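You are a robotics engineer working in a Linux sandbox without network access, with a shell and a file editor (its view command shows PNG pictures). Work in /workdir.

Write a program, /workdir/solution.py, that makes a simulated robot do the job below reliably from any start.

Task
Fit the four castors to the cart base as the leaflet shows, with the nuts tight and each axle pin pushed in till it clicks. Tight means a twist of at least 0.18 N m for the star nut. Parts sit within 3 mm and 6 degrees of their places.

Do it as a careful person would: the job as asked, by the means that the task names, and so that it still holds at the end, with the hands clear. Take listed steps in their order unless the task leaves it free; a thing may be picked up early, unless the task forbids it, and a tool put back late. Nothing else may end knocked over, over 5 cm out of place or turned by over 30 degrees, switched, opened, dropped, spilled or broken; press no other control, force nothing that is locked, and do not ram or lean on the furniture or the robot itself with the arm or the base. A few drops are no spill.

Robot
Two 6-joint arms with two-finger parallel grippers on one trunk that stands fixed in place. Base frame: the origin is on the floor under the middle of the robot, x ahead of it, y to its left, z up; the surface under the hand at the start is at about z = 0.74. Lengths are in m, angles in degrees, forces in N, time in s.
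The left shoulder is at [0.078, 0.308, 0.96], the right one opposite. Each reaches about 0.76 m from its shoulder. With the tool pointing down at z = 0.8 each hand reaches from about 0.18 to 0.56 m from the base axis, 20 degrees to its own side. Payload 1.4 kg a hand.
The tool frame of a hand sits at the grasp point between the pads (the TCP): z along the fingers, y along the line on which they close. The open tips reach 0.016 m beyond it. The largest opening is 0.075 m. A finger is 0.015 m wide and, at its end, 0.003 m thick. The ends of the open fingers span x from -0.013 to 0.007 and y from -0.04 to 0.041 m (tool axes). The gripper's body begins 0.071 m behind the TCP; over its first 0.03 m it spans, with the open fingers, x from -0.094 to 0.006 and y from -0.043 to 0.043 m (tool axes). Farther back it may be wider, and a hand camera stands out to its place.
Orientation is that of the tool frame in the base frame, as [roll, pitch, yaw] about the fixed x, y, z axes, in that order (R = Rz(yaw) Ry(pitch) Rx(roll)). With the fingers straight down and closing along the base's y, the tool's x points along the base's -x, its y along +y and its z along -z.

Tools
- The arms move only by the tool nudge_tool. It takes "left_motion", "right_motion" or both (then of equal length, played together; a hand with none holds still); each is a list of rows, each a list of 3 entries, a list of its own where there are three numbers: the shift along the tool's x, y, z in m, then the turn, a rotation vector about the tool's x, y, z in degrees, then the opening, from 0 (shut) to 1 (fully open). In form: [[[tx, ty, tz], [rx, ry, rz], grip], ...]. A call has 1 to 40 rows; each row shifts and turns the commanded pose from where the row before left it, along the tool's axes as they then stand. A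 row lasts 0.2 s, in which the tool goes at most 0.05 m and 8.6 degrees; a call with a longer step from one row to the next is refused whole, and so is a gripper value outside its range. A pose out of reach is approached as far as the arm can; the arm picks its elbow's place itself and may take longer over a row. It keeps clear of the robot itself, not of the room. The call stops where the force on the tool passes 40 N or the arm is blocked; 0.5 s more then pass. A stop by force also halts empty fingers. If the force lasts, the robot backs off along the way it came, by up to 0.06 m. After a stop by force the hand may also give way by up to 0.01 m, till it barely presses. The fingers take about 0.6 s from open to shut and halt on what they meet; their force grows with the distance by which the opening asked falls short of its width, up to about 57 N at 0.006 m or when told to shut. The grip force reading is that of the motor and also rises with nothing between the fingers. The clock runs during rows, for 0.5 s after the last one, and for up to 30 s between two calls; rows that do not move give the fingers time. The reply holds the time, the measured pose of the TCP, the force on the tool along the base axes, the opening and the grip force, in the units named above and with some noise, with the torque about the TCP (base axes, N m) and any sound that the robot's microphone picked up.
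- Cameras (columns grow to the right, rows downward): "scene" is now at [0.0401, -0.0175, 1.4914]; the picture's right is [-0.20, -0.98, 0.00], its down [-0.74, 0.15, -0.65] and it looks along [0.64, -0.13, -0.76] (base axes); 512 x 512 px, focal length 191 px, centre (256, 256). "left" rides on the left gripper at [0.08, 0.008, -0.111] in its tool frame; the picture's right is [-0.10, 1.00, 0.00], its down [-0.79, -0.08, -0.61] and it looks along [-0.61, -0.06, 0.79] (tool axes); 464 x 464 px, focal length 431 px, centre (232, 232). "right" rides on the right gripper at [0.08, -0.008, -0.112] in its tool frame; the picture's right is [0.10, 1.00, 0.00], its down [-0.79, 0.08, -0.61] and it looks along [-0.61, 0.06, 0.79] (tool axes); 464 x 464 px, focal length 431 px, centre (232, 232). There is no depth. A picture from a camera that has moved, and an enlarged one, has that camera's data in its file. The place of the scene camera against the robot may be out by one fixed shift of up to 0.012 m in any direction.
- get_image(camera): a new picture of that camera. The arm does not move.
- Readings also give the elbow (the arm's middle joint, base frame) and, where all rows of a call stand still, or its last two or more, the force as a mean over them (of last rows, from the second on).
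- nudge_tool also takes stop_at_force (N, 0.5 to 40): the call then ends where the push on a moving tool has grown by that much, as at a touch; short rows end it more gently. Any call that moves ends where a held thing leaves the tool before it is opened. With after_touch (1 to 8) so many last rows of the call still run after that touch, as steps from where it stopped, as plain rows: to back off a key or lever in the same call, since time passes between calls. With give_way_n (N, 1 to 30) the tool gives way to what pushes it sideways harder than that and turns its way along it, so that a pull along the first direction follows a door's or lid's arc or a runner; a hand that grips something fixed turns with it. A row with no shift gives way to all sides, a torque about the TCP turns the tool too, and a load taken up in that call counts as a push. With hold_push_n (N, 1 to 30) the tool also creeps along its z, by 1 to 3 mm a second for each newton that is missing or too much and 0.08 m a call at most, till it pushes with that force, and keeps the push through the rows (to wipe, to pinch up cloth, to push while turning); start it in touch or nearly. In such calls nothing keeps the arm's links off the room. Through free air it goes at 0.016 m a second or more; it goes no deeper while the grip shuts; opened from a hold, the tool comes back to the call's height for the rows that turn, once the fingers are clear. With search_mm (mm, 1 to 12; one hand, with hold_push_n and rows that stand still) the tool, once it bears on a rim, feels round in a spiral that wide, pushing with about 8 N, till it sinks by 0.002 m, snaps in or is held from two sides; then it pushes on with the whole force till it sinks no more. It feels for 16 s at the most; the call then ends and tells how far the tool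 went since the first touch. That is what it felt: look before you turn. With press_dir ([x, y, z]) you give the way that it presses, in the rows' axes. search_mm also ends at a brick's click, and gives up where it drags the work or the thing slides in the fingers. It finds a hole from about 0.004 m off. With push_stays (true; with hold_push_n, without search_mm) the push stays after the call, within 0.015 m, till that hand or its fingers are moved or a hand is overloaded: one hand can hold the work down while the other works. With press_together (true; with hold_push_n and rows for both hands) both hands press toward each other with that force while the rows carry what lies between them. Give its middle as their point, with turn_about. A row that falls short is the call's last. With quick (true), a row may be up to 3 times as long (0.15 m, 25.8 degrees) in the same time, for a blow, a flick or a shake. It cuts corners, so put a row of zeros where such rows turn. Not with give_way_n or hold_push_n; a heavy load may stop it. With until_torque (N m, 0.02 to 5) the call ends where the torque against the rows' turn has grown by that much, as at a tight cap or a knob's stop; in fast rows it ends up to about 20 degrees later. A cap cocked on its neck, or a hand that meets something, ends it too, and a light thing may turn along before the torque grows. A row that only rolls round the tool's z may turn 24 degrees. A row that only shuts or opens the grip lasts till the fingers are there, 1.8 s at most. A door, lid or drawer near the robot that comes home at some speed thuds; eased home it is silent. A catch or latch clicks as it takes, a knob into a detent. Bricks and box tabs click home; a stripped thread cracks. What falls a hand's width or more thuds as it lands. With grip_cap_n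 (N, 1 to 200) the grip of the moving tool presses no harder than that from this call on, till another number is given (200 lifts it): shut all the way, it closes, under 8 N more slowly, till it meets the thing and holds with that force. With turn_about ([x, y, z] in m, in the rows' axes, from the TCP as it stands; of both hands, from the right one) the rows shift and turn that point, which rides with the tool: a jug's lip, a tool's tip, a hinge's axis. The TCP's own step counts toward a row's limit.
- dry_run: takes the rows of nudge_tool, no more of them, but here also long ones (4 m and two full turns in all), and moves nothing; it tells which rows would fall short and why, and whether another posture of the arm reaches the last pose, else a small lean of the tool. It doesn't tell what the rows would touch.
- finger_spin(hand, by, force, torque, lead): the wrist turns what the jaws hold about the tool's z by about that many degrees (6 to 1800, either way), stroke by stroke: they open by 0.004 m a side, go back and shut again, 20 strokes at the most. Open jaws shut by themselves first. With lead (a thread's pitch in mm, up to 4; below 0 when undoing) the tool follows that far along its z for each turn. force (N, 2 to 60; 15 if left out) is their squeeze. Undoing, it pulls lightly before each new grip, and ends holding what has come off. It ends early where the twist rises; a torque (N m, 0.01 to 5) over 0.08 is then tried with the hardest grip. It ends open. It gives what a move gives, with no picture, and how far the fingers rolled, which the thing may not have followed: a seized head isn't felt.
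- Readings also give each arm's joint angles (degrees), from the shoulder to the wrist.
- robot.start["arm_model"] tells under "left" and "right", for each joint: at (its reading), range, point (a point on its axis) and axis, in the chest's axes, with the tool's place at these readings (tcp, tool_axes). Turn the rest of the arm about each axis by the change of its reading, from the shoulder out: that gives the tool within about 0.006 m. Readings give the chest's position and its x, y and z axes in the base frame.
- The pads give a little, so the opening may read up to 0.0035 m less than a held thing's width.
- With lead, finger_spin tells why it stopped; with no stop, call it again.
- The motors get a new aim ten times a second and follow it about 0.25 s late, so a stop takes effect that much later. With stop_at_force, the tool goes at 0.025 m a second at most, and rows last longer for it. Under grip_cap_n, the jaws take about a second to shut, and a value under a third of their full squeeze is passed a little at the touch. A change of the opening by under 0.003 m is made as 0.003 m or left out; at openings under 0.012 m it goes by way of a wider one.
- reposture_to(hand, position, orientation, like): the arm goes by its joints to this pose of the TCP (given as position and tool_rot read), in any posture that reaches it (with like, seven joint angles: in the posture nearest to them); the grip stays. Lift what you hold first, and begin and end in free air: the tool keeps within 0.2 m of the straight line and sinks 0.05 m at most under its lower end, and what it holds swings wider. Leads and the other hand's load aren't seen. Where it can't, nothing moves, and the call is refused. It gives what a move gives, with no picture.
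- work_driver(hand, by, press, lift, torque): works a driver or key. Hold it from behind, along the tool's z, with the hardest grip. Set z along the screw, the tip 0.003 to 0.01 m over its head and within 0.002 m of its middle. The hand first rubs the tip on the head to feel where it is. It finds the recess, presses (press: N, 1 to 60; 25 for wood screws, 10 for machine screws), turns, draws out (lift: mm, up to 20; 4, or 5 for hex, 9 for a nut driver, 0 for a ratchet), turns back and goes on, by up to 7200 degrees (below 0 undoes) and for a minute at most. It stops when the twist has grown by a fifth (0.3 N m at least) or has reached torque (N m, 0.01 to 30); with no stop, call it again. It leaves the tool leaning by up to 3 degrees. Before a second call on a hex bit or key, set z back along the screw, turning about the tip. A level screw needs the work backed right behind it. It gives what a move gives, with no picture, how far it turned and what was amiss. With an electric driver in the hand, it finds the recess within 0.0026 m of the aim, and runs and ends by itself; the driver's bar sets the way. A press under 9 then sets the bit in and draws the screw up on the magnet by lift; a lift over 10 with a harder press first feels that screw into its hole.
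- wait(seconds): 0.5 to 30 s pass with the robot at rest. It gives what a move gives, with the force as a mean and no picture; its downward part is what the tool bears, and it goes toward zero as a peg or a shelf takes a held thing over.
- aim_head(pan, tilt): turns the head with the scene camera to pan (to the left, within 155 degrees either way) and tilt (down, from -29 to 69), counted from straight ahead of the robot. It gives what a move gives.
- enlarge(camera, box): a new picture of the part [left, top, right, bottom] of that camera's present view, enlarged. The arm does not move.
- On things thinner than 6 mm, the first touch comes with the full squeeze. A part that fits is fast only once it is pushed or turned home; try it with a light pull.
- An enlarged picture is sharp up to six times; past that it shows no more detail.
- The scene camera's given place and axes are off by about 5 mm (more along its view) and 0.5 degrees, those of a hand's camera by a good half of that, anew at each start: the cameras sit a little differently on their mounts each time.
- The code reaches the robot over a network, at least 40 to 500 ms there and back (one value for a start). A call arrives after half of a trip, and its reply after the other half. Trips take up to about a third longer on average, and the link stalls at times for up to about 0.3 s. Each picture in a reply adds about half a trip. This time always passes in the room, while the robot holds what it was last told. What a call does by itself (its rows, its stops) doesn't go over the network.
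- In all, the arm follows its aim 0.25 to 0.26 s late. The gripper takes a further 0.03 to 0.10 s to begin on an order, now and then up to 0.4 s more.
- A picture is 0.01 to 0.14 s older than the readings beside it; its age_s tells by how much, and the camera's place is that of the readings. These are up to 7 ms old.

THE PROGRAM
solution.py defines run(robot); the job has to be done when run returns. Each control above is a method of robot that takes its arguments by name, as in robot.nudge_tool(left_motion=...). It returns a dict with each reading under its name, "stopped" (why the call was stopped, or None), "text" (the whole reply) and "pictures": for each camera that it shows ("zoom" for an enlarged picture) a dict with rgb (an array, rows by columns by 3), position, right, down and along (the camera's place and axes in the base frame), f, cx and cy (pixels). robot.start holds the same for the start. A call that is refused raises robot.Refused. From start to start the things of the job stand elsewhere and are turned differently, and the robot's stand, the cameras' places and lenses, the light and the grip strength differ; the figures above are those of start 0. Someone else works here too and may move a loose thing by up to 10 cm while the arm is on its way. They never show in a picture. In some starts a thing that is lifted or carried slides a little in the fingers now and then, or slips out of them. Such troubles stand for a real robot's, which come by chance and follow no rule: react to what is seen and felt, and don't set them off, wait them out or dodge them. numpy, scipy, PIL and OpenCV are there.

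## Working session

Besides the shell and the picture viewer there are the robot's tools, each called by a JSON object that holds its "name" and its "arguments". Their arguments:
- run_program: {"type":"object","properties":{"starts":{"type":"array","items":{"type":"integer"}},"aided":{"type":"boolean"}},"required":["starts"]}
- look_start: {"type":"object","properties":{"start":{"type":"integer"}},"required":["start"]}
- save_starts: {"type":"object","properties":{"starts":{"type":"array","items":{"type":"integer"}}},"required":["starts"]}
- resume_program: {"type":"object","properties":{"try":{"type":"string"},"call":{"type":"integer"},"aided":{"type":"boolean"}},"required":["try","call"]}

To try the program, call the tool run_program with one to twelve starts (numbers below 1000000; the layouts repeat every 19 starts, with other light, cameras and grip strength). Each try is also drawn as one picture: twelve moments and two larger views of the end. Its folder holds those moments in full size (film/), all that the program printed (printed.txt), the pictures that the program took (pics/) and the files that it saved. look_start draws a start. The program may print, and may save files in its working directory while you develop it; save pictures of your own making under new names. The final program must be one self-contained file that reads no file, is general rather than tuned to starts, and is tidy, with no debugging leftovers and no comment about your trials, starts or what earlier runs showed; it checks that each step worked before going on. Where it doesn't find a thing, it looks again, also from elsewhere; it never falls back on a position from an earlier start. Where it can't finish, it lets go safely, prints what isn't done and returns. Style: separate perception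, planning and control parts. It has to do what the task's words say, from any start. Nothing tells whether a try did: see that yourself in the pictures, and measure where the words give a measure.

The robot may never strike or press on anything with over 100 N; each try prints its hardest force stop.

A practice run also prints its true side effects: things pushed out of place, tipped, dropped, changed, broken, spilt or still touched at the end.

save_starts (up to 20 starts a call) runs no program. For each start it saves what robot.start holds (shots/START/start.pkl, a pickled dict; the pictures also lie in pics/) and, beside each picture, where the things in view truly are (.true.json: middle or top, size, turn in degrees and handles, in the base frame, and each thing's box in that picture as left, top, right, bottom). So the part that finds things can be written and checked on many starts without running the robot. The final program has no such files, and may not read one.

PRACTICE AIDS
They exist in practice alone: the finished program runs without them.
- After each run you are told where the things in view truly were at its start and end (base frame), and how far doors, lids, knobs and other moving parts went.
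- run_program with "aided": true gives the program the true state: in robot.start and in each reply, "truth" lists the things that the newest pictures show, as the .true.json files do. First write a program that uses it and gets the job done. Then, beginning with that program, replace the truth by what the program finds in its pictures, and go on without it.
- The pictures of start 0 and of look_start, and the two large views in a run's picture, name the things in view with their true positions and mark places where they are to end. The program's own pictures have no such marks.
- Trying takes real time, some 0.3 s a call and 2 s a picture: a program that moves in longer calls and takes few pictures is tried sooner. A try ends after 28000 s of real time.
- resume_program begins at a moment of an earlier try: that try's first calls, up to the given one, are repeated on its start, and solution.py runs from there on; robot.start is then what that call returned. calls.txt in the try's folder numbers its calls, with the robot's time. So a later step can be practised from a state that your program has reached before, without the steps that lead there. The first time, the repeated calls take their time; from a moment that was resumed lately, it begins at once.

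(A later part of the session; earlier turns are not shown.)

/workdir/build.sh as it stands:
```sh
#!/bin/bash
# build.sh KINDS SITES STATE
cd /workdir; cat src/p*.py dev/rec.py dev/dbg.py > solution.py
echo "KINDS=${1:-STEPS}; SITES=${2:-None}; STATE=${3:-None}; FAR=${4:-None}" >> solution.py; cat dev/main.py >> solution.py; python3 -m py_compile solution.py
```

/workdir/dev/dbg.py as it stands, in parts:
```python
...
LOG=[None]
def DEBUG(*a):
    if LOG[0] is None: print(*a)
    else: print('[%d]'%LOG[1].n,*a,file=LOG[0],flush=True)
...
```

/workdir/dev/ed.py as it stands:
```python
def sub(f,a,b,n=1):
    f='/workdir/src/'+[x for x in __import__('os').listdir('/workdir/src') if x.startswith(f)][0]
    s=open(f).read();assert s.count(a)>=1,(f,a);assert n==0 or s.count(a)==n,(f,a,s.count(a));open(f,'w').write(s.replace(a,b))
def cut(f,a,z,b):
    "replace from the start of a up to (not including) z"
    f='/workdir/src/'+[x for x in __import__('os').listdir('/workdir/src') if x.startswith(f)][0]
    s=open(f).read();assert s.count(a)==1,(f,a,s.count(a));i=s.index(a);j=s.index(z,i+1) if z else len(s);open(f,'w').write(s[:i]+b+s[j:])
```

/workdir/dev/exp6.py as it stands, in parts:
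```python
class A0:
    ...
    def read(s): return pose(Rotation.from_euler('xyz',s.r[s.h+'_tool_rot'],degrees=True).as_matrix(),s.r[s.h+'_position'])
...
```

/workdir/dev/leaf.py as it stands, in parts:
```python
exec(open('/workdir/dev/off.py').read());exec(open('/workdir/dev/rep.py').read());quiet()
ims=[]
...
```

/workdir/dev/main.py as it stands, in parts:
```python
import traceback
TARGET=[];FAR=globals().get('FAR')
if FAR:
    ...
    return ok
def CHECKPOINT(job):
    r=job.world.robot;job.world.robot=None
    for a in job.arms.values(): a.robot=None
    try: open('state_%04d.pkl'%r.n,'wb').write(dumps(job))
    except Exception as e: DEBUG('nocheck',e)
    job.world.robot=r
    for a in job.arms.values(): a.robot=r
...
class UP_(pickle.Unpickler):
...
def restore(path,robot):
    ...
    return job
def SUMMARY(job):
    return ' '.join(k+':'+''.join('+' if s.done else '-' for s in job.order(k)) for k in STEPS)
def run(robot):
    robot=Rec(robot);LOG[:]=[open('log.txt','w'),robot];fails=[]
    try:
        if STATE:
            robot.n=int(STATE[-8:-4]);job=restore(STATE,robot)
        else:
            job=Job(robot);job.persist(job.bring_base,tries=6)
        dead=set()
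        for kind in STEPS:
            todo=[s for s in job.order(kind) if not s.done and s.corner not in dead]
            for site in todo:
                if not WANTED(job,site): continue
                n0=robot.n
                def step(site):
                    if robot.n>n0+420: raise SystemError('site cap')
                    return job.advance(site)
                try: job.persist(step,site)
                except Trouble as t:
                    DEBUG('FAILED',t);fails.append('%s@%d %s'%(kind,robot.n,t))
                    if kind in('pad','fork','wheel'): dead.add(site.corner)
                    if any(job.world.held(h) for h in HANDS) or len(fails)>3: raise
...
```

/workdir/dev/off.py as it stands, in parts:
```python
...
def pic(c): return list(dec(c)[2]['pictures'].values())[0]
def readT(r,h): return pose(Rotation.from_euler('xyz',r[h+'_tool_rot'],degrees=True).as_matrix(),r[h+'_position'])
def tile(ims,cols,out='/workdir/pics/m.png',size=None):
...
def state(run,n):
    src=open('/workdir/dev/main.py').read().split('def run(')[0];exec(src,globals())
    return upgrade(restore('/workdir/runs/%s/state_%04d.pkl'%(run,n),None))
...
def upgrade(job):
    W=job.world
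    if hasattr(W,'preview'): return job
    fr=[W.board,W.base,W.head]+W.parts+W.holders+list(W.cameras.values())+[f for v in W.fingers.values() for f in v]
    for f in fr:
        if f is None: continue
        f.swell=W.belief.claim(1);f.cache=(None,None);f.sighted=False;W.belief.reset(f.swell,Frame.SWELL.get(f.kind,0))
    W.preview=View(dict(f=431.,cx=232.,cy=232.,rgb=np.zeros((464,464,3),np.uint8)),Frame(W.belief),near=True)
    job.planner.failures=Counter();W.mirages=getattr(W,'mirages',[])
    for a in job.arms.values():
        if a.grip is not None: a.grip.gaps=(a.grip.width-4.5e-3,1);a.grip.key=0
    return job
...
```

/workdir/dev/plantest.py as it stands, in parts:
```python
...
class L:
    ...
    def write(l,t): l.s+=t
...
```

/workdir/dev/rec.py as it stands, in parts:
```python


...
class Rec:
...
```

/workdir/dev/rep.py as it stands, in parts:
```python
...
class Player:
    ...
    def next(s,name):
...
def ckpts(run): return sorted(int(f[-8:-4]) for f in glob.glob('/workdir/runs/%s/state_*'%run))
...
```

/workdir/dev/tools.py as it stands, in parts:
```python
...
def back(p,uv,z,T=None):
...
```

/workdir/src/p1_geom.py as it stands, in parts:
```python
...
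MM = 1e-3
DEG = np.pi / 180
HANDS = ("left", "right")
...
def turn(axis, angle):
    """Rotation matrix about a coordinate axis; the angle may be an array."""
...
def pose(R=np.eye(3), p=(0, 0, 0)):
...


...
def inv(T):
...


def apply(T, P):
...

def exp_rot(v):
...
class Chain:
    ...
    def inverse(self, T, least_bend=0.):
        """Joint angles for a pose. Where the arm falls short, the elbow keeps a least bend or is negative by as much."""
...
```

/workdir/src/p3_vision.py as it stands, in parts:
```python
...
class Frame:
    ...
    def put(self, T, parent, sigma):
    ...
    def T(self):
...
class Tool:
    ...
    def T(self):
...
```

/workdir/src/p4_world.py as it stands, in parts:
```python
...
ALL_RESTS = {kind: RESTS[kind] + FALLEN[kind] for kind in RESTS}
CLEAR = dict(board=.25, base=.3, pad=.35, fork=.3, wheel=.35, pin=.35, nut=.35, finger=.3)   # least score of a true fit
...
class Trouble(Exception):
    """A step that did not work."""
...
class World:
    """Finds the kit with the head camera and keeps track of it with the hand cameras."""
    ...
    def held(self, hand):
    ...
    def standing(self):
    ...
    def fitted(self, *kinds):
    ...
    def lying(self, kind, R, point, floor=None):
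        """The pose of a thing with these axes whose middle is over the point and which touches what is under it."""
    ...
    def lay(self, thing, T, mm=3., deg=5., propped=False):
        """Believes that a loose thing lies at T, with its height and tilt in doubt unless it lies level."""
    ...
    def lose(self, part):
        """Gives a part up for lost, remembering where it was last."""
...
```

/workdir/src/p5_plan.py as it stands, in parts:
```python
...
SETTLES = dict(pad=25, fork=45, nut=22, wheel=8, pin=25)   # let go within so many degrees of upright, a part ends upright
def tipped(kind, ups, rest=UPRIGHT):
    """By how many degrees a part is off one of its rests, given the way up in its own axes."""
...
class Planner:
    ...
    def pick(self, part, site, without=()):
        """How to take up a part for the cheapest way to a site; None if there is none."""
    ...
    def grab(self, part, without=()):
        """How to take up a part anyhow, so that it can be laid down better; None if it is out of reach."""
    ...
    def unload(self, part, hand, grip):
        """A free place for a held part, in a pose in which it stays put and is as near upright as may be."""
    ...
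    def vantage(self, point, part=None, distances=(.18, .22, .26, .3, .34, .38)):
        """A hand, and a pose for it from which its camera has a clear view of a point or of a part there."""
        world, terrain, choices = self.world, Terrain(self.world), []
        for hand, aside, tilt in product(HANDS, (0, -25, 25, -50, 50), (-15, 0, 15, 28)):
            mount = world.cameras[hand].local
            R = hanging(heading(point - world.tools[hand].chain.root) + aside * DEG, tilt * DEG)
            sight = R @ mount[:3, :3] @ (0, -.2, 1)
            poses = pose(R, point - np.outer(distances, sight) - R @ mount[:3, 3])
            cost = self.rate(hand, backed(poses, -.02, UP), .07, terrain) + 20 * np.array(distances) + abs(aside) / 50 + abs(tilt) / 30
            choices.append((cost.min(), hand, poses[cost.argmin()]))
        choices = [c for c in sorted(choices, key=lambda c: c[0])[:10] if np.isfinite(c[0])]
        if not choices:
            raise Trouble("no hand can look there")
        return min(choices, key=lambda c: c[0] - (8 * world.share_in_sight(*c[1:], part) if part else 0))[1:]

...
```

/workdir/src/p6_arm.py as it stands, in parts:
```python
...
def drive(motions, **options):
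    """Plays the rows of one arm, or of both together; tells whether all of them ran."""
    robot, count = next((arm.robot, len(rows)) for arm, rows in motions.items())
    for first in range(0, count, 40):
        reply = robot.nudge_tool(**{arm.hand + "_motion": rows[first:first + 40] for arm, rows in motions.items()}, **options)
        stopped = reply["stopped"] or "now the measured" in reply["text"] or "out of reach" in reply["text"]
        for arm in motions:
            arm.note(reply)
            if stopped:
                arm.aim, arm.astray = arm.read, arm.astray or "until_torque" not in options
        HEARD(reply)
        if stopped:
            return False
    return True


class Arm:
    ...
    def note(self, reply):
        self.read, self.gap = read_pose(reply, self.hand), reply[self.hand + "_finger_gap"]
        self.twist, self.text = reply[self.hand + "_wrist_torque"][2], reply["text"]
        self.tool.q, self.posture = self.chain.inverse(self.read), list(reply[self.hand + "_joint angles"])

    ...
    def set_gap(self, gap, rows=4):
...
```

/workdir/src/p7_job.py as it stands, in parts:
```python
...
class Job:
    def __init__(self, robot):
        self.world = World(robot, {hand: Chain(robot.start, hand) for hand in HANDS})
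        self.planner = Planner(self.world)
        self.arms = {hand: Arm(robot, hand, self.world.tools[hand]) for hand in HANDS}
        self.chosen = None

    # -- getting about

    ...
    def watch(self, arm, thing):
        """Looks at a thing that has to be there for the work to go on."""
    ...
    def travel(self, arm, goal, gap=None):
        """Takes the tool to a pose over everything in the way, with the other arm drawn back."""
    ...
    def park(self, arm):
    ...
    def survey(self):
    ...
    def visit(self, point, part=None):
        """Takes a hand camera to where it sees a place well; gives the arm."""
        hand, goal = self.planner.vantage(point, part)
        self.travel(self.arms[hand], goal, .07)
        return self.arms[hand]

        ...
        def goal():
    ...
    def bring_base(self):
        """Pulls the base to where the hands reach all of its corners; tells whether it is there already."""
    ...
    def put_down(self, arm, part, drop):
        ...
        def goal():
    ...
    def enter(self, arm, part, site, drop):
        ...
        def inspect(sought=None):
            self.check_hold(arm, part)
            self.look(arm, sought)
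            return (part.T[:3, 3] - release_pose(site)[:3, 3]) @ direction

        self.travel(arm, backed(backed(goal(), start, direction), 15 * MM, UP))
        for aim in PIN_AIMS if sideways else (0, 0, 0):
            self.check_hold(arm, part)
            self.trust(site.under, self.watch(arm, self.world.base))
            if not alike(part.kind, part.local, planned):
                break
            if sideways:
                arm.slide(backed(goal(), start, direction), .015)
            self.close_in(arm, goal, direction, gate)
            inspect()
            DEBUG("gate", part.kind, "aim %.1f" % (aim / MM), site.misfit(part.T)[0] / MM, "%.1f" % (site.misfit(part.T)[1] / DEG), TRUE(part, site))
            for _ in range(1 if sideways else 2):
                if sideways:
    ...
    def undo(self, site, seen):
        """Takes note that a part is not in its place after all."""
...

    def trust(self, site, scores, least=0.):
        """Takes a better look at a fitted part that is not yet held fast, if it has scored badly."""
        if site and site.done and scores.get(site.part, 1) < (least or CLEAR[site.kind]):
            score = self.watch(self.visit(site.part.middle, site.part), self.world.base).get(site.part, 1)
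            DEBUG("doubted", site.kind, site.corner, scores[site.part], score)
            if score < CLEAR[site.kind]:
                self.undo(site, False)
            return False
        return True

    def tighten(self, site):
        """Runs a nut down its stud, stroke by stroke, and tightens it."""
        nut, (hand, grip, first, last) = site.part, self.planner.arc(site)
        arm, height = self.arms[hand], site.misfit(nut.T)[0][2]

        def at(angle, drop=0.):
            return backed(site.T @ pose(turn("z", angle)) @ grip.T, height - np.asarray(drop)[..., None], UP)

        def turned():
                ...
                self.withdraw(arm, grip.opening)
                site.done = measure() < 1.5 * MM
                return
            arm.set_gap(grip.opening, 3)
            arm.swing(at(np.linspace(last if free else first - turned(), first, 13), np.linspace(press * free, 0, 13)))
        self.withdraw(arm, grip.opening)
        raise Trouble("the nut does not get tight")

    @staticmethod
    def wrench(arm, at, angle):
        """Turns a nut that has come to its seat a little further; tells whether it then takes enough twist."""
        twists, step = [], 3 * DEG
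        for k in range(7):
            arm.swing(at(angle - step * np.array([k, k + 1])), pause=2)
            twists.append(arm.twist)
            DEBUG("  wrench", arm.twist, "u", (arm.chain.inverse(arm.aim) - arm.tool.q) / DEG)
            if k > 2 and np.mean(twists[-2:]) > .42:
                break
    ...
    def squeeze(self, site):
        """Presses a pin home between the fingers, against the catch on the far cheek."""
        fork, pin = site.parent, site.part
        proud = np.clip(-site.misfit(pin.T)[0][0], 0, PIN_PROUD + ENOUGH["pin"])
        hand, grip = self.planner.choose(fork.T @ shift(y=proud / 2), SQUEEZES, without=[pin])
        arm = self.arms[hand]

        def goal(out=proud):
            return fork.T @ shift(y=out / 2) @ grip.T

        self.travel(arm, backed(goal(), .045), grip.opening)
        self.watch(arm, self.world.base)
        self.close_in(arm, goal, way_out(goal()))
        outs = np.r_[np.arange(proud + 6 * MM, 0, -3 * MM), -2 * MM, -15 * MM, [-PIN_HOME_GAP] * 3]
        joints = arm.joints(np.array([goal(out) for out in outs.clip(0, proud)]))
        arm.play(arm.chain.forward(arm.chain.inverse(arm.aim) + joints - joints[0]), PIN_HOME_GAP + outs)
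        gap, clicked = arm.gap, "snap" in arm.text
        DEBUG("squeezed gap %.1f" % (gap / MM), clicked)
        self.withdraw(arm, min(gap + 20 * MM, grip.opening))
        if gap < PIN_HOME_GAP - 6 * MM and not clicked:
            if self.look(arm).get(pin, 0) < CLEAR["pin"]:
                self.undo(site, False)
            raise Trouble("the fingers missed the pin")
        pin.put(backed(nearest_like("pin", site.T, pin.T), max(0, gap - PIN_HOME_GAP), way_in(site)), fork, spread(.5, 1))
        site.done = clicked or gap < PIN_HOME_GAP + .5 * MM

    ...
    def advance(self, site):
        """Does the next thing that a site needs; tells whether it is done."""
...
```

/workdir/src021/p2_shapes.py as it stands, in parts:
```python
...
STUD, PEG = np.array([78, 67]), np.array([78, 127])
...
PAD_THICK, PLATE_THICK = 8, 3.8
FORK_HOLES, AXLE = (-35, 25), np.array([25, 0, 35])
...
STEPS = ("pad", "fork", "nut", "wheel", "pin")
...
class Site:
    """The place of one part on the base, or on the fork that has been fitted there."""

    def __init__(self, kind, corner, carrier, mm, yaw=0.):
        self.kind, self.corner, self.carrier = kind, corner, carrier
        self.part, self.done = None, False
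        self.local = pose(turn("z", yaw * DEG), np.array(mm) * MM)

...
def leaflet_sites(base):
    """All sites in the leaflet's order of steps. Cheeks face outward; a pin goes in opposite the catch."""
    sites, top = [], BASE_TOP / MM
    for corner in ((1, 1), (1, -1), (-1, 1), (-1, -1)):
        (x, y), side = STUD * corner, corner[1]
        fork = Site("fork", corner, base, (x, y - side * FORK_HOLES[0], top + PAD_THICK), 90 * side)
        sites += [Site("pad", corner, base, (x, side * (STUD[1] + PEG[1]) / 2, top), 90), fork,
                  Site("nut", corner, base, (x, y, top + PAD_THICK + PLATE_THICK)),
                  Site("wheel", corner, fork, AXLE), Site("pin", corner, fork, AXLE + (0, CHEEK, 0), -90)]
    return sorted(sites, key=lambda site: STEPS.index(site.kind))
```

```bash
cd /workdir; cat > /tmp/e4.py <<'E'
exec(open('/workdir/dev/ed.py').read())
sub('p7','np.arange(proud + 6 * MM, 0, -3 * MM)','np.arange(proud + 6 * MM, MM, -3.2 * MM)')
sub('p7','''        hand, goal = self.planner.vantage(point, part)
        self.travel(self.arms[hand], goal, .07)
''','''        hand, goal = self.planner.vantage(point, part)
        self.travel(self.arms[hand], goal, None if self.world.held(hand) else .07)
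''')
sub('p5','''            choices.append((cost.min(), hand, poses[cost.argmin()]))''','''            choices.append((cost.min() + 5 * bool(world.held(hand)), hand, poses[cost.argmin()]))''')
sub('p7','''            self.trust(site.under, self.watch(arm, self.world.base))
''','''            scores = self.watch(arm, self.world.base)
            if site.under and not site.under.checked and scores.get(site.under.part, 1) < CLEAR[site.under.kind]:
                self.recheck(site.under)
                raise Trouble("the %s had to be checked" % site.under.kind)
''')
cut('p7','''    def trust(self''','''    def tighten''','''    def recheck(self, site):
        """Takes a good look at a fitted part that may have been knocked out of its place."""
        score = self.watch(self.visit(site.part.middle, site.part), self.world.base).get(site.part, 1)
        DEBUG("doubted", site.kind, site.corner, score)
        site.checked = score > CLEAR[site.kind]
        if not site.checked:
            self.undo(site, False)

''')
sub('p2','''    def __init__(self, kind, corner, carrier, mm, yaw=0.):
        self.kind, self.corner, self.carrier = kind, corner, carrier
        self.part, self.done = None, False
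''','''    def __init__(self, kind, corner, carrier, mm, yaw=0., under=None):
        self.kind, self.corner, self.carrier, self.under = kind, corner, carrier, under
        self.part, self.done, self.checked = None, False, False
''')
sub('p2','''        fork = Site("fork", corner, base, (x, y - side * FORK_HOLES[0], top + PAD_THICK), 90 * side)
        sites += [Site("pad", corner, base, (x, side * (STUD[1] + PEG[1]) / 2, top), 90), fork,
                  Site("nut", corner, base, (x, y, top + PAD_THICK + PLATE_THICK)),
''','''        pad = Site("pad", corner, base, (x, side * (STUD[1] + PEG[1]) / 2, top), 90)
        fork = Site("fork", corner, base, (x, y - side * FORK_HOLES[0], top + PAD_THICK), 90 * side, under=pad)
        sites += [pad, fork, Site("nut", corner, base, (x, y, top + PAD_THICK + PLATE_THICK), under=fork),
''')
s=open('src/p7_job.py').read()
s=s[:s.index('    @staticmethod\n    def persist')]+'''    def review(self, kind):
        """Looks over the work after a step."""
        scores = self.survey()
        for site in self.world.sites:
            if site.kind == kind and kind not in ("nut", "pin") and scores.get(site.part, 1) < .45:
                self.recheck(site)

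    def todo(self):
        """The open sites of the first step that has any, the far ones first."""
        sites, middle = [s for s in self.world.sites if not s.done], self.world.base.T[0, 3]
        return sorted((s for s in sites if s.kind == sites[0].kind), key=lambda s: (s.T[0, 3] < middle, s.T[1, 3]))

    def prepare(self):
        for _ in range(8):
            try:
                if self.bring_base():
                    return
            except Trouble as trouble:
                DEBUG("TROUBLE", trouble)
                self.setback = trouble
        if self.world.base.lost:
            raise self.setback

    def assemble(self):
        """Works through the sites, turning to another of the same step where one makes trouble."""
        while self.todo():
            todo = self.todo()
            site = min(todo, key=lambda s: self.effort[s] // 24)
            if self.effort[site] > 64 or sum(self.effort.values()) > 300:
                raise self.setback
            self.effort[site] += 1
            try:
                if self.advance(site) and len(todo) == 1:
                    self.review(site.kind)
            except Trouble as trouble:
                DEBUG("TROUBLE", trouble)
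                self.setback = trouble
                self.effort[site] += 3

    def stand_down(self):
        """Puts down whatever is still held, and draws both hands back."""
        for hand, arm in self.arms.items():
            for _ in range(3):
                with suppress(Trouble, self.world.robot.Refused):
                    part = self.world.held(hand)
                    if part:
                        self.put_down(arm, part, self.planner.unload(part, hand, arm.grip))
                    elif not arm.parked:
                        arm.set_gap(max(arm.opening, min(arm.gap + 10 * MM, arm.FULL_GAP)))
                        self.park(arm)


def run(robot):
    job = Job(robot)
    try:
        job.prepare()
        job.assemble()
    except (Trouble, robot.Refused) as trouble:
        missing = Counter(site.kind for site in job.world.sites if not site.done)
        print("Gave up: %s. Not fitted: %s." % (trouble, ", ".join("%d x %s" % (n, kind) for kind, n in missing.items())))
    else:
        print("All four castors are fitted.")
    job.stand_down()
'''
open('src/p7_job.py','w').write(s)
sub('p7','''        self.chosen = None

    # -- getting''','''        self.chosen, self.effort, self.setback = None, Counter(), Trouble("it took too many goes")

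    # -- getting''')
m=open('dev/main.py').read()
m=m[m.index('def CHECKPOINT'):m.index('def SUMMARY')]
m='''import traceback
'''+m+'''def SUMMARY(job):
    return ' '.join(k+':'+''.join('+' if s.done else '-' for s in job.world.sites if s.kind==k) for k in STEPS)
_adv=Job.advance;_last=[None]
def _advance(job,site):
    if site is not _last[0]:
        _last[0]=site;DEBUG('=====',site.kind,site.corner,site.T[:2,3]);CHECKPOINT(job)
        if site.kind not in KINDS: raise SystemError('kinds done')
    return _adv(job,site)
def run(robot):
    robot=Rec(robot);LOG[:]=[open('log.txt','w'),robot];Job.advance=_advance
    try:
        if STATE:
            robot.n=int(STATE[-8:-4]);job=restore(STATE,robot)
        else:
            job=Job(robot);job.prepare()
        try: job.assemble()
        except Trouble as t: DEBUG('FAILED',t);print('FAILED',t)
        CHECKPOINT(job);job.stand_down()
    except Exception:
        DEBUG(traceback.format_exc());print(traceback.format_exc()[-200:])
    print(SUMMARY(job),'effort',sum(job.effort.values()),robot.n,'calls %.0f s'%(time.time()-robot.t0))
'''
open('dev/main.py','w').write(m)
o=open('dev/off.py').read()
o=o.replace("    if hasattr(W,'preview'): return job\n","""    if not hasattr(W,'leaflet'):
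        W.leaflet=0.;job.effort=Counter();job.setback=Trouble('x')
        for a in job.arms.values(): a.astray=False
        for s in W.sites: s.checked=False;s.under=next((u for u in W.sites if u.corner==s.corner and u.kind==dict(fork='pad',nut='fork').get(s.kind)),None)
    if hasattr(W,'preview'): return job
""")
open('dev/off.py','w').write(o)
E
python3 /tmp/e4.py; ./build.sh; cat > dev/t_up.py <<'E'
exec(open('/workdir/dev/off.py').read());exec(open('/workdir/dev/rep.py').read())
def upright(job,part,n=3):
    W,P=job.world,job.planner
    for k in range(n):
        print('lying',part.kind,part.middle,'tipped',tipped(part.kind,part.T[2,:3]))
        site=next(s for s in W.sites if s.kind==part.kind and not s.done)
        t=time.time();pk=P.pick(part,site) if part.kind=='x' else None
        pk=pk or P.grab(part);t1=time.time()
        if not pk: return
        tool=W.tools[pk.hand];T=part.T@pk.before;tool.q=tool.chain.inverse(T)-tool.offset
        part.put(tool.T@inv(pk.after),tool,0)
        d=P.unload(part,pk.hand,pk.grip);print('times %.1f %.1f'%(t1-t,time.time()-t1))
        rests=[R for R,_,_ in ALL_RESTS[part.kind] if part.kind!='wheel' or R[2,1] in(0,1)]
        off=[tipped(part.kind,d.goal[2,:3],R) for R in rests]
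        if off[0]<SETTLES[part.kind]: print('UPRIGHT');W.lose(part);return
        R=rests[int(np.argmin(off))];W.lay(part,W.lying(part.kind,R,apply(d.goal,part.shape.centre)))
job=state('021_start100',ckpts('021_start100')[0]);W=job.world
for kind in ('wheel','nut','pin','fork'):
    for R,_,_ in ALL_RESTS[kind][1:]:
        if kind=='wheel' and R[2,1]!=1: continue
        for spot,yaw in (((.4,0,.8),.5),((.5,.0,.8),2.)):
            part=next(p for p in W.parts if p.kind==kind);W.lay(part,W.lying(kind,turn('z',yaw)@R,np.array(spot)));print('-----');upright(job,part)
E
python3 dev/t_up.py 2>&1 | cut -c1-130
```

```text
-----
lying wheel [0.4  0.   0.79] tipped 90.0
grab wheel [0.4  0.   0.79] 3.7 ('right', 48, 0.0538) [1.35 0.   6.5  0.  ]
unload 0.7 [ 0.43 -0.12  0.8 ] 0.00012548439640853033 [ 0.67 -0.   -0.74]
times 1.7 0.1
UPRIGHT
-----
lying wheel [0.5  0.   0.79] tipped 90.0
grab wheel [0.5  0.   0.79] 3.6 ('right', 48, 0.0538) [0.41 0.   6.5  0.  ]
unload 0.7 [ 0.43 -0.12  0.8 ] 2.831646840510158e-06 [ 0.67 -0.   -0.74]
times 1.4 0.1
UPRIGHT
-----
lying nut [0.4  0.   0.79] tipped 52.999999999999986
grab nut [0.4  0.   0.79] 1.6 ('right', 10, 0.0265) [1.35 0.   6.5  0.  ]
unload 0.8 [ 0.42 -0.07  0.78] 7.000000000647831 [ 0.59 -0.   -0.81]
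times 1.1 0.1
UPRIGHT
-----
lying nut [0.5  0.   0.79] tipped 52.99999999999998
grab nut [0.5  0.   0.79] 3.2 ('left', 10, 0.0265) [1.75 1.   6.5  0.  ]
unload 0.5 [0.42 0.08 0.78] 8.768527852965887 [-0.81 -0.   -0.59]
times 1.0 0.0
UPRIGHT
-----
lying nut [0.4  0.   0.78] tipped 180.0
grab nut [0.4  0.   0.78] 18.0 ('left', 42, 0.0265) [1.35 0.   3.   0.  ]
unload 13.9 [0.43 0.09 0.79] 96.00000000000001 [ 0.67 -0.   -0.74]
times 1.6 0.1
lying nut [0.42 0.08 0.79] tipped 90.0
grab nut [0.42 0.08 0.79] 4.4 ('right', 42, 0.0265) [2.  1.  6.5 0. ]
unload 1.4 [ 0.42 -0.07  0.78] 12.000000000000046 [ 0.59 -0.   -0.81]
times 1.2 0.1
UPRIGHT
-----
lying nut [0.5  0.   0.78] tipped 180.0
grab nut [0.5  0.   0.78] 18.0 ('right', 42, 0.0265) [0.41 0.   3.   0.  ]
unload 13.9 [ 0.38 -0.01  0.79] 94.91688354353415 [ 0.67 -0.19 -0.72]
times 1.5 0.1
lying nut [ 0.38 -0.02  0.79] tipped 90.0
grab nut [ 0.38 -0.02  0.79] 4.5 ('right', 42, 0.0265) [2.  1.  6.5 0. ]
unload 1.4 [ 0.42 -0.07  0.78] 12.000000000000076 [ 0.59  0.   -0.81]
times 1.3 0.1
UPRIGHT
-----
lying nut [0.4  0.   0.79] tipped 90.0
grab nut [0.4  0.   0.79] 4.9 ('right', 42, 0.0265) [1.35 0.   6.5  0.  ]
unload 1.4 [ 0.42 -0.07  0.78] 12.000000000646647 [ 0.59 -0.   -0.81]
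times 1.3 0.1
UPRIGHT
-----
lying nut [0.5  0.   0.79] tipped 90.0
grab nut [0.5  0.   0.79] 11.1 ('left', 10, 0.0265) [2.04 1.   6.5  0.  ]
unload 8.9 [0.42 0.09 0.78] 52.04270038999698 [-0.74 -0.   -0.67]
times 1.1 0.0
lying nut [0.42 0.08 0.79] tipped 52.999999999999986
grab nut [0.42 0.08 0.79] 1.6 ('right', 10, 0.0265) [3.16 3.   6.5  0.  ]
unload 0.6 [ 0.43 -0.07  0.78] 4.591886251627502 [ 0.59  0.   -0.81]
times 1.1 0.0
UPRIGHT
-----
lying pin [0.4 0.  0.8] tipped 90.0
grab pin [0.4 0.  0.8] 4.9 ('left', 54, 0.014) [1.35 0.   3.   0.  ]
unload 0.5 [0.42 0.08 0.78] 6.00000000130738 [ 0.5  -0.   -0.87]
times 1.1 0.2
UPRIGHT
-----
lying pin [0.5 0.  0.8] tipped 90.0
grab pin [0.5 0.  0.8] 5.0 ('right', 42, 0.014) [0.41 0.   3.   0.  ]
unload 1.4 [ 0.4  -0.41  0.76] 12.000000000000291 [ 0.59  0.   -0.81]
times 1.0 0.2
UPRIGHT
-----
lying fork [0.4  0.   0.79] tipped 91.0
grab fork [0.4  0.   0.79] 5.7 ('right', 10, 0.0038) [6.15 2.   6.5  0.  ]
unload 4.0 [ 0.41 -0.07  0.79] 44.98821298497602 [-0.   -0.71 -0.71]
times 0.5 0.1
UPRIGHT
-----
lying fork [0.5  0.   0.79] tipped 91.0
grab fork [0.5  0.   0.79] 7.2 ('right', 10, 0.0038) [1.08 0.   6.5  0.  ]
unload 4.0 [ 0.41 -0.07  0.79] 45.00005413682225 [-0.   -0.71 -0.71]
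times 0.4 0.1
lying fork [ 0.43 -0.07  0.8 ] tipped 0.0
grab fork [ 0.43 -0.07  0.8 ] 0.0 ('right', 10, 0.0314) [0.  0.  6.5 0. ]
unload 0.0 [ 0.39 -0.02  0.78] 1.9999999999994005 [-0.21 -0.   -0.98]
times 0.6 0.0
UPRIGHT
-----
lying fork [0.4  0.   0.79] tipped 96.0
grab fork [0.4  0.   0.79] 6.1 ('right', 10, 0.0038) [3.76 1.   6.5  0.  ]
unload 4.0 [ 0.45 -0.02  0.79] 44.99885084856416 [-0.    0.71 -0.71]
times 0.4 0.1
UPRIGHT
-----
lying fork [0.5  0.   0.79] tipped 96.0
grab fork [0.5  0.   0.79] 5.9 ('right', 10, 0.0038) [8.01 3.   6.5  0.  ]
unload 4.0 [ 0.45 -0.02  0.79] 44.97459285980596 [-0.    0.71 -0.71]
times 0.4 0.1
UPRIGHT
-----
lying fork [0.4  0.   0.79] tipped 147.0
grab fork [0.4  0.   0.79] 8.4 ('right', 54, 0.0314) [1.35 0.   6.5  0.  ]
unload 4.6 [ 0.4  -0.4   0.79] 50.902209962532105 [ 0.67  0.19 -0.72]
times 0.6 0.1
lying fork [ 0.4  -0.42  0.77] tipped 0.0
grab fork [ 0.4  -0.42  0.77] 0.1 ('right', 10, 0.0314) [0.  0.  6.5 0. ]
unload 0.0 [ 0.39 -0.02  0.78] 1.9999999999994005 [-0.21 -0.   -0.98]
times 0.5 0.0
UPRIGHT
-----
lying fork [0.5  0.   0.79] tipped 147.0
grab fork [0.5  0.   0.79] 10.5 ('right', 54, 0.0314) [8.37 1.   6.5  0.  ]
unload 4.6 [ 0.4  -0.4   0.79] 51.17150554657696 [ 0.67  0.19 -0.72]
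times 0.5 0.1
lying fork [ 0.4  -0.42  0.77] tipped 0.0
grab fork [ 0.4  -0.42  0.77] 0.1 ('right', 10, 0.0314) [0.  0.  6.5 0. ]
unload 0.0 [ 0.39 -0.02  0.78] 1.9999999999994005 [-0.21 -0.   -0.98]
times 0.5 0.0
UPRIGHT
```

```bash
cd /workdir; ls -la src solution.py | cut -c24-; ./build.sh && echo built; grep -n "def assemble" -A18 src/p7_job.py | head -30; cat dev/plantest.py | head -40; python3 -m pyflakes solution.py 2>/dev/null | head
```

```text
t 125159 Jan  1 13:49 solution.py



nt  4096 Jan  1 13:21 .
nt  4096 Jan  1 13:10 ..
nt  5493 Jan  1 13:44 p1_geom.py
nt 11774 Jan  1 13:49 p2_shapes.py
nt 17815 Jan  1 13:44 p3_vision.py
nt 23451 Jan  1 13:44 p4_world.py
nt 26740 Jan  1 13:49 p5_plan.py
nt  9780 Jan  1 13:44 p6_arm.py
nt 25365 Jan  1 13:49 p7_job.py
built
479:    def assemble(self):
480-        """Works through the sites, turning to another of the same step where one makes trouble."""
481-        while self.todo():
482-            todo = self.todo()
483-            site = min(todo, key=lambda s: self.effort[s] // 24)
484-            if self.effort[site] > 64 or sum(self.effort.values()) > 300:
485-                raise self.setback
486-            self.effort[site] += 1
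487-            try:
488-                if self.advance(site) and len(todo) == 1:
489-                    self.review(site.kind)
490-            except Trouble as trouble:
491-                DEBUG("TROUBLE", trouble)
492-                self.setback = trouble
493-                self.effort[site] += 3
494-
495-    def stand_down(self):
496-        """Puts down whatever is still held, and draws both hands back."""
497-        for hand, arm in self.arms.items():
exec(open('/workdir/dev/off.py').read())
import re
class L:
    s=''
    def write(l,t): l.s+=t
    def flush(l): pass
LOG[:]=[L(),type('N',(),dict(n=0))]
def last(): return LOG[0].s.strip().split('\n')[-1]
for d in sys.argv[1:]:
    J=surv(d);W=J.world;P=J.planner
    out=['%s: lost %d'%(d,sum(p.lost for p in W.parts))]
    W.lay(W.base,P.base_goal())
    for k in STEPS:
        parts=sorted([p for p in W.parts if p.kind==k and not p.lost],key=lambda p:p.T[0,3]);out.append('|'+k)
        for site,p in zip(J.order(k),parts):
            t=time.time();pick=P.pick(p,site)
            if pick:
                w=last().split();out.append('%s%d%s:%s'%(pick.hand[0],pick.grip.tilt,'' if w[-1]=='0' else '+',w[w.index('total')+1]))
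                if not W.sees(pick.hand,backed(p.T@pick.before,.055),p): out[-1]+='(blind,v%d)'%W.sees(*P.vantage(p.middle,p),p)
            else:
                pick=P.grab(p);s=last().split(']')[1]
                if pick:
                    T=p.T;p.put(W.tools[pick.hand].T@inv(pick.after),W.tools[pick.hand],0);dr=P.drop(p,site,pick.hand,pick.grip,True)
                    s+=' -> '+('final' if dr and dr.final else 'stop' if dr else P.unload(p,pick.hand,pick.grip) and last());W.lay(p,T)
                    out.append('[%.2f %.2f t%.0f grab %s v%d]'%(*p.T[:2,3],np.arccos(p.T[2,2])/DEG,s,W.sees(*P.vantage(p.middle,p),p)))
                else:
                    sw=P.sweep(p,.04 if k=='pad' else .012);b=None if sw else P.blocker(p)
                    out.append('[%.2f %.2f t%.0f sweep %s blocker %s]'%(*p.T[:2,3],np.arccos(p.T[2,2])/DEG,sw and '%.0f/%.0f'%(np.arccos(-sw[1][2,2])/DEG,np.linalg.norm(sw[2])/MM),b and b[0].kind))
            if time.time()-t>5: out.append('(%.0fs)'%(time.time()-t))
            p.put(site.T,site.parent,0);site.part=p
            if k=='nut': h,g,a,b=P.arc(site);out[-1]+='/%s%d,%d'%(h[0],g.tilt,(a-b)/DEG+.5)
    print(re.sub(' +',' ',' '.join(out)),flush=True)
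```

```bash
cd /workdir; cat > dev/smoke.py <<'E'
"""smoke.py RUN: the whole job from the first checkpoint on an ideal robot with no pictures"""
exec(open('/workdir/dev/off.py').read());exec(open('/workdir/dev/rep.py').read())
run_=sys.argv[1];job=state(run_,ckpts(run_)[0]);W=job.world
class Ideal:
    class Refused(Exception): pass
    def __init__(s): s.n=0;s.T={h:a.aim for h,a in job.arms.items()};s.gap={h:a.gap for h,a in job.arms.items()};s.turns=0;s.rows=0
    def reply(s,stopped=None,text=''):
        s.n+=1;r=dict(stopped=stopped,text=text)
        for h in HANDS: r.update({h+'_position':s.T[h][:3,3],h+'_tool_rot':Rotation.from_matrix(s.T[h][:3,:3]).as_euler('xyz',degrees=True),h+'_finger_gap':s.gap[h],h+'_wrist_torque':[0,0,.5],h+'_joint angles':[0]*7})
        return r
    def reposture_to(s,hand,position,orientation,like): return s.reply()
    def nudge_tool(s,**k):
        for h in HANDS:
            rows=k.get(h+'_motion',[]);s.rows+=len(rows);assert len(rows)<=40
            for t,r,g in rows:
                assert np.linalg.norm(t)<=.05 and np.linalg.norm(r)<=8.6 and 0<=g<=1,(t,r,g)
                s.T[h]=s.T[h]@pose(exp_rot(np.array(r)*DEG),t);s.gap[h]=max(g*.075,WIDTH[0] if g<.7 or WIDTH[0]>.05 else 0)
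        if 'until_torque' in k:
            s.turns+=1
            if s.turns%4==0: return s.reply('torque')
        return s.reply(text='snap')
WIDTH=[0]
R=Ideal();W.robot=R
for a in job.arms.values(): a.robot=R;a.astray=True
LOG[:]=[open('/tmp/smoke.txt','w'),R]
def look(s,hand,gap,sought=None):
    R.n+=1
    if sought: sought.sighted=True
    if sought in s.fitted('nut') and R.turns%4==0 and R.turns>look.t: look.t=R.turns;sought.put(next(x for x in s.sites if x.part is sought).T,s.base,0)
    return {t:.8 for t in s.standing()+[s.held(hand)] if t}
look.t=0;World.look=look;World.survey=lambda s:{t:.4 if t.kind=='fork' else .8 for t in s.standing()}
take=Job.take
def take2(s,part,pick,*a): WIDTH[0]=pick.grip.width-.001;return take(s,part,pick,*a)
Job.take=take2
sq=Job.squeeze
def sq2(s,site): WIDTH[0]=.045;return sq(s,site)
Job.squeeze=sq2
t=time.time()
try: job.assemble()
except Trouble as e: print('FAILED',e)
job.stand_down();print(run_,SUMMARY(job),sum(job.effort.values()),'goes',R.n,'calls',R.rows,'rows %.0f s'%(time.time()-t))
print(''.join(l for l in open('/tmp/smoke.txt') if 'TROUBLE' in l)[:800],end='')
E
for s in 100 101 103 106; do python3 dev/smoke.py 021_start$s 2>&1 | tail -12; done
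```

```text
    self.park(other)
    ~~~~~~~~~^^^^^^^
  File "/workdir/src/p7_job.py", line 64, in park
    self.carry(arm, goal)
    ~~~~~~~~~~^^^^^^^^^^^
  File "/workdir/src/p7_job.py", line 51, in carry
    arm.resume()
    ~~~~~~~~~~^^
  File "/workdir/src/p6_arm.py", line 43, in resume
    self.note(self.robot.reposture_to(hand=self.hand, position=aim[:3, 3].tolist(), orientation=angles.tolist(), like=self.posture))
                                                                                                                      ^^^^^^^^^^^^
AttributeError: 'Arm' object has no attribute 'posture'
    self.park(other)
    ~~~~~~~~~^^^^^^^
  File "/workdir/src/p7_job.py", line 64, in park
    self.carry(arm, goal)
    ~~~~~~~~~~^^^^^^^^^^^
  File "/workdir/src/p7_job.py", line 51, in carry
    arm.resume()
    ~~~~~~~~~~^^
  File "/workdir/src/p6_arm.py", line 43, in resume
    self.note(self.robot.reposture_to(hand=self.hand, position=aim[:3, 3].tolist(), orientation=angles.tolist(), like=self.posture))
                                                                                                                      ^^^^^^^^^^^^
AttributeError: 'Arm' object has no attribute 'posture'
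    self.park(other)
    ~~~~~~~~~^^^^^^^
  File "/workdir/src/p7_job.py", line 64, in park
    self.carry(arm, goal)
    ~~~~~~~~~~^^^^^^^^^^^
  File "/workdir/src/p7_job.py", line 51, in carry
    arm.resume()
    ~~~~~~~~~~^^
  File "/workdir/src/p6_arm.py", line 43, in resume
    self.note(self.robot.reposture_to(hand=self.hand, position=aim[:3, 3].tolist(), orientation=angles.tolist(), like=self.posture))
                                                                                                                      ^^^^^^^^^^^^
AttributeError: 'Arm' object has no attribute 'posture'
    self.park(other)
    ~~~~~~~~~^^^^^^^
  File "/workdir/src/p7_job.py", line 64, in park
    self.carry(arm, goal)
    ~~~~~~~~~~^^^^^^^^^^^
  File "/workdir/src/p7_job.py", line 51, in carry
    arm.resume()
    ~~~~~~~~~~^^
  File "/workdir/src/p6_arm.py", line 43, in resume
    self.note(self.robot.reposture_to(hand=self.hand, position=aim[:3, 3].tolist(), orientation=angles.tolist(), like=self.posture))
                                                                                                                      ^^^^^^^^^^^^
AttributeError: 'Arm' object has no attribute 'posture'
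```

```bash
cd /workdir; sed -i 's/a.robot=R;a.astray=True/a.robot=R;a.astray=True;a.posture=[0]*7/' dev/smoke.py; for s in 100 101 103 106; do python3 dev/smoke.py 021_start$s 2>&1 | tail -8; done
```

```text
021_start100 pad:++++ fork:++++ nut:++++ wheel:++++ pin:++++ 59 goes 1132 calls 3364 rows 15 s
021_start101 pad:++++ fork:++++ nut:++++ wheel:++++ pin:++++ 59 goes 1129 calls 3431 rows 14 s
021_start103 pad:++++ fork:++++ nut:++++ wheel:++++ pin:++++ 58 goes 1127 calls 3416 rows 14 s
021_start106 pad:++++ fork:++++ nut:++++ wheel:++++ pin:++++ 56 goes 1101 calls 3352 rows 14 s
```

```bash
cd /workdir; ./build.sh; rm -rf src023; cp -r src src023; df -h /workdir | tail -1; du -sh runs
```

```text
/dev/vda        252G  8.2G   73G  11% /
6.5G	runs
```

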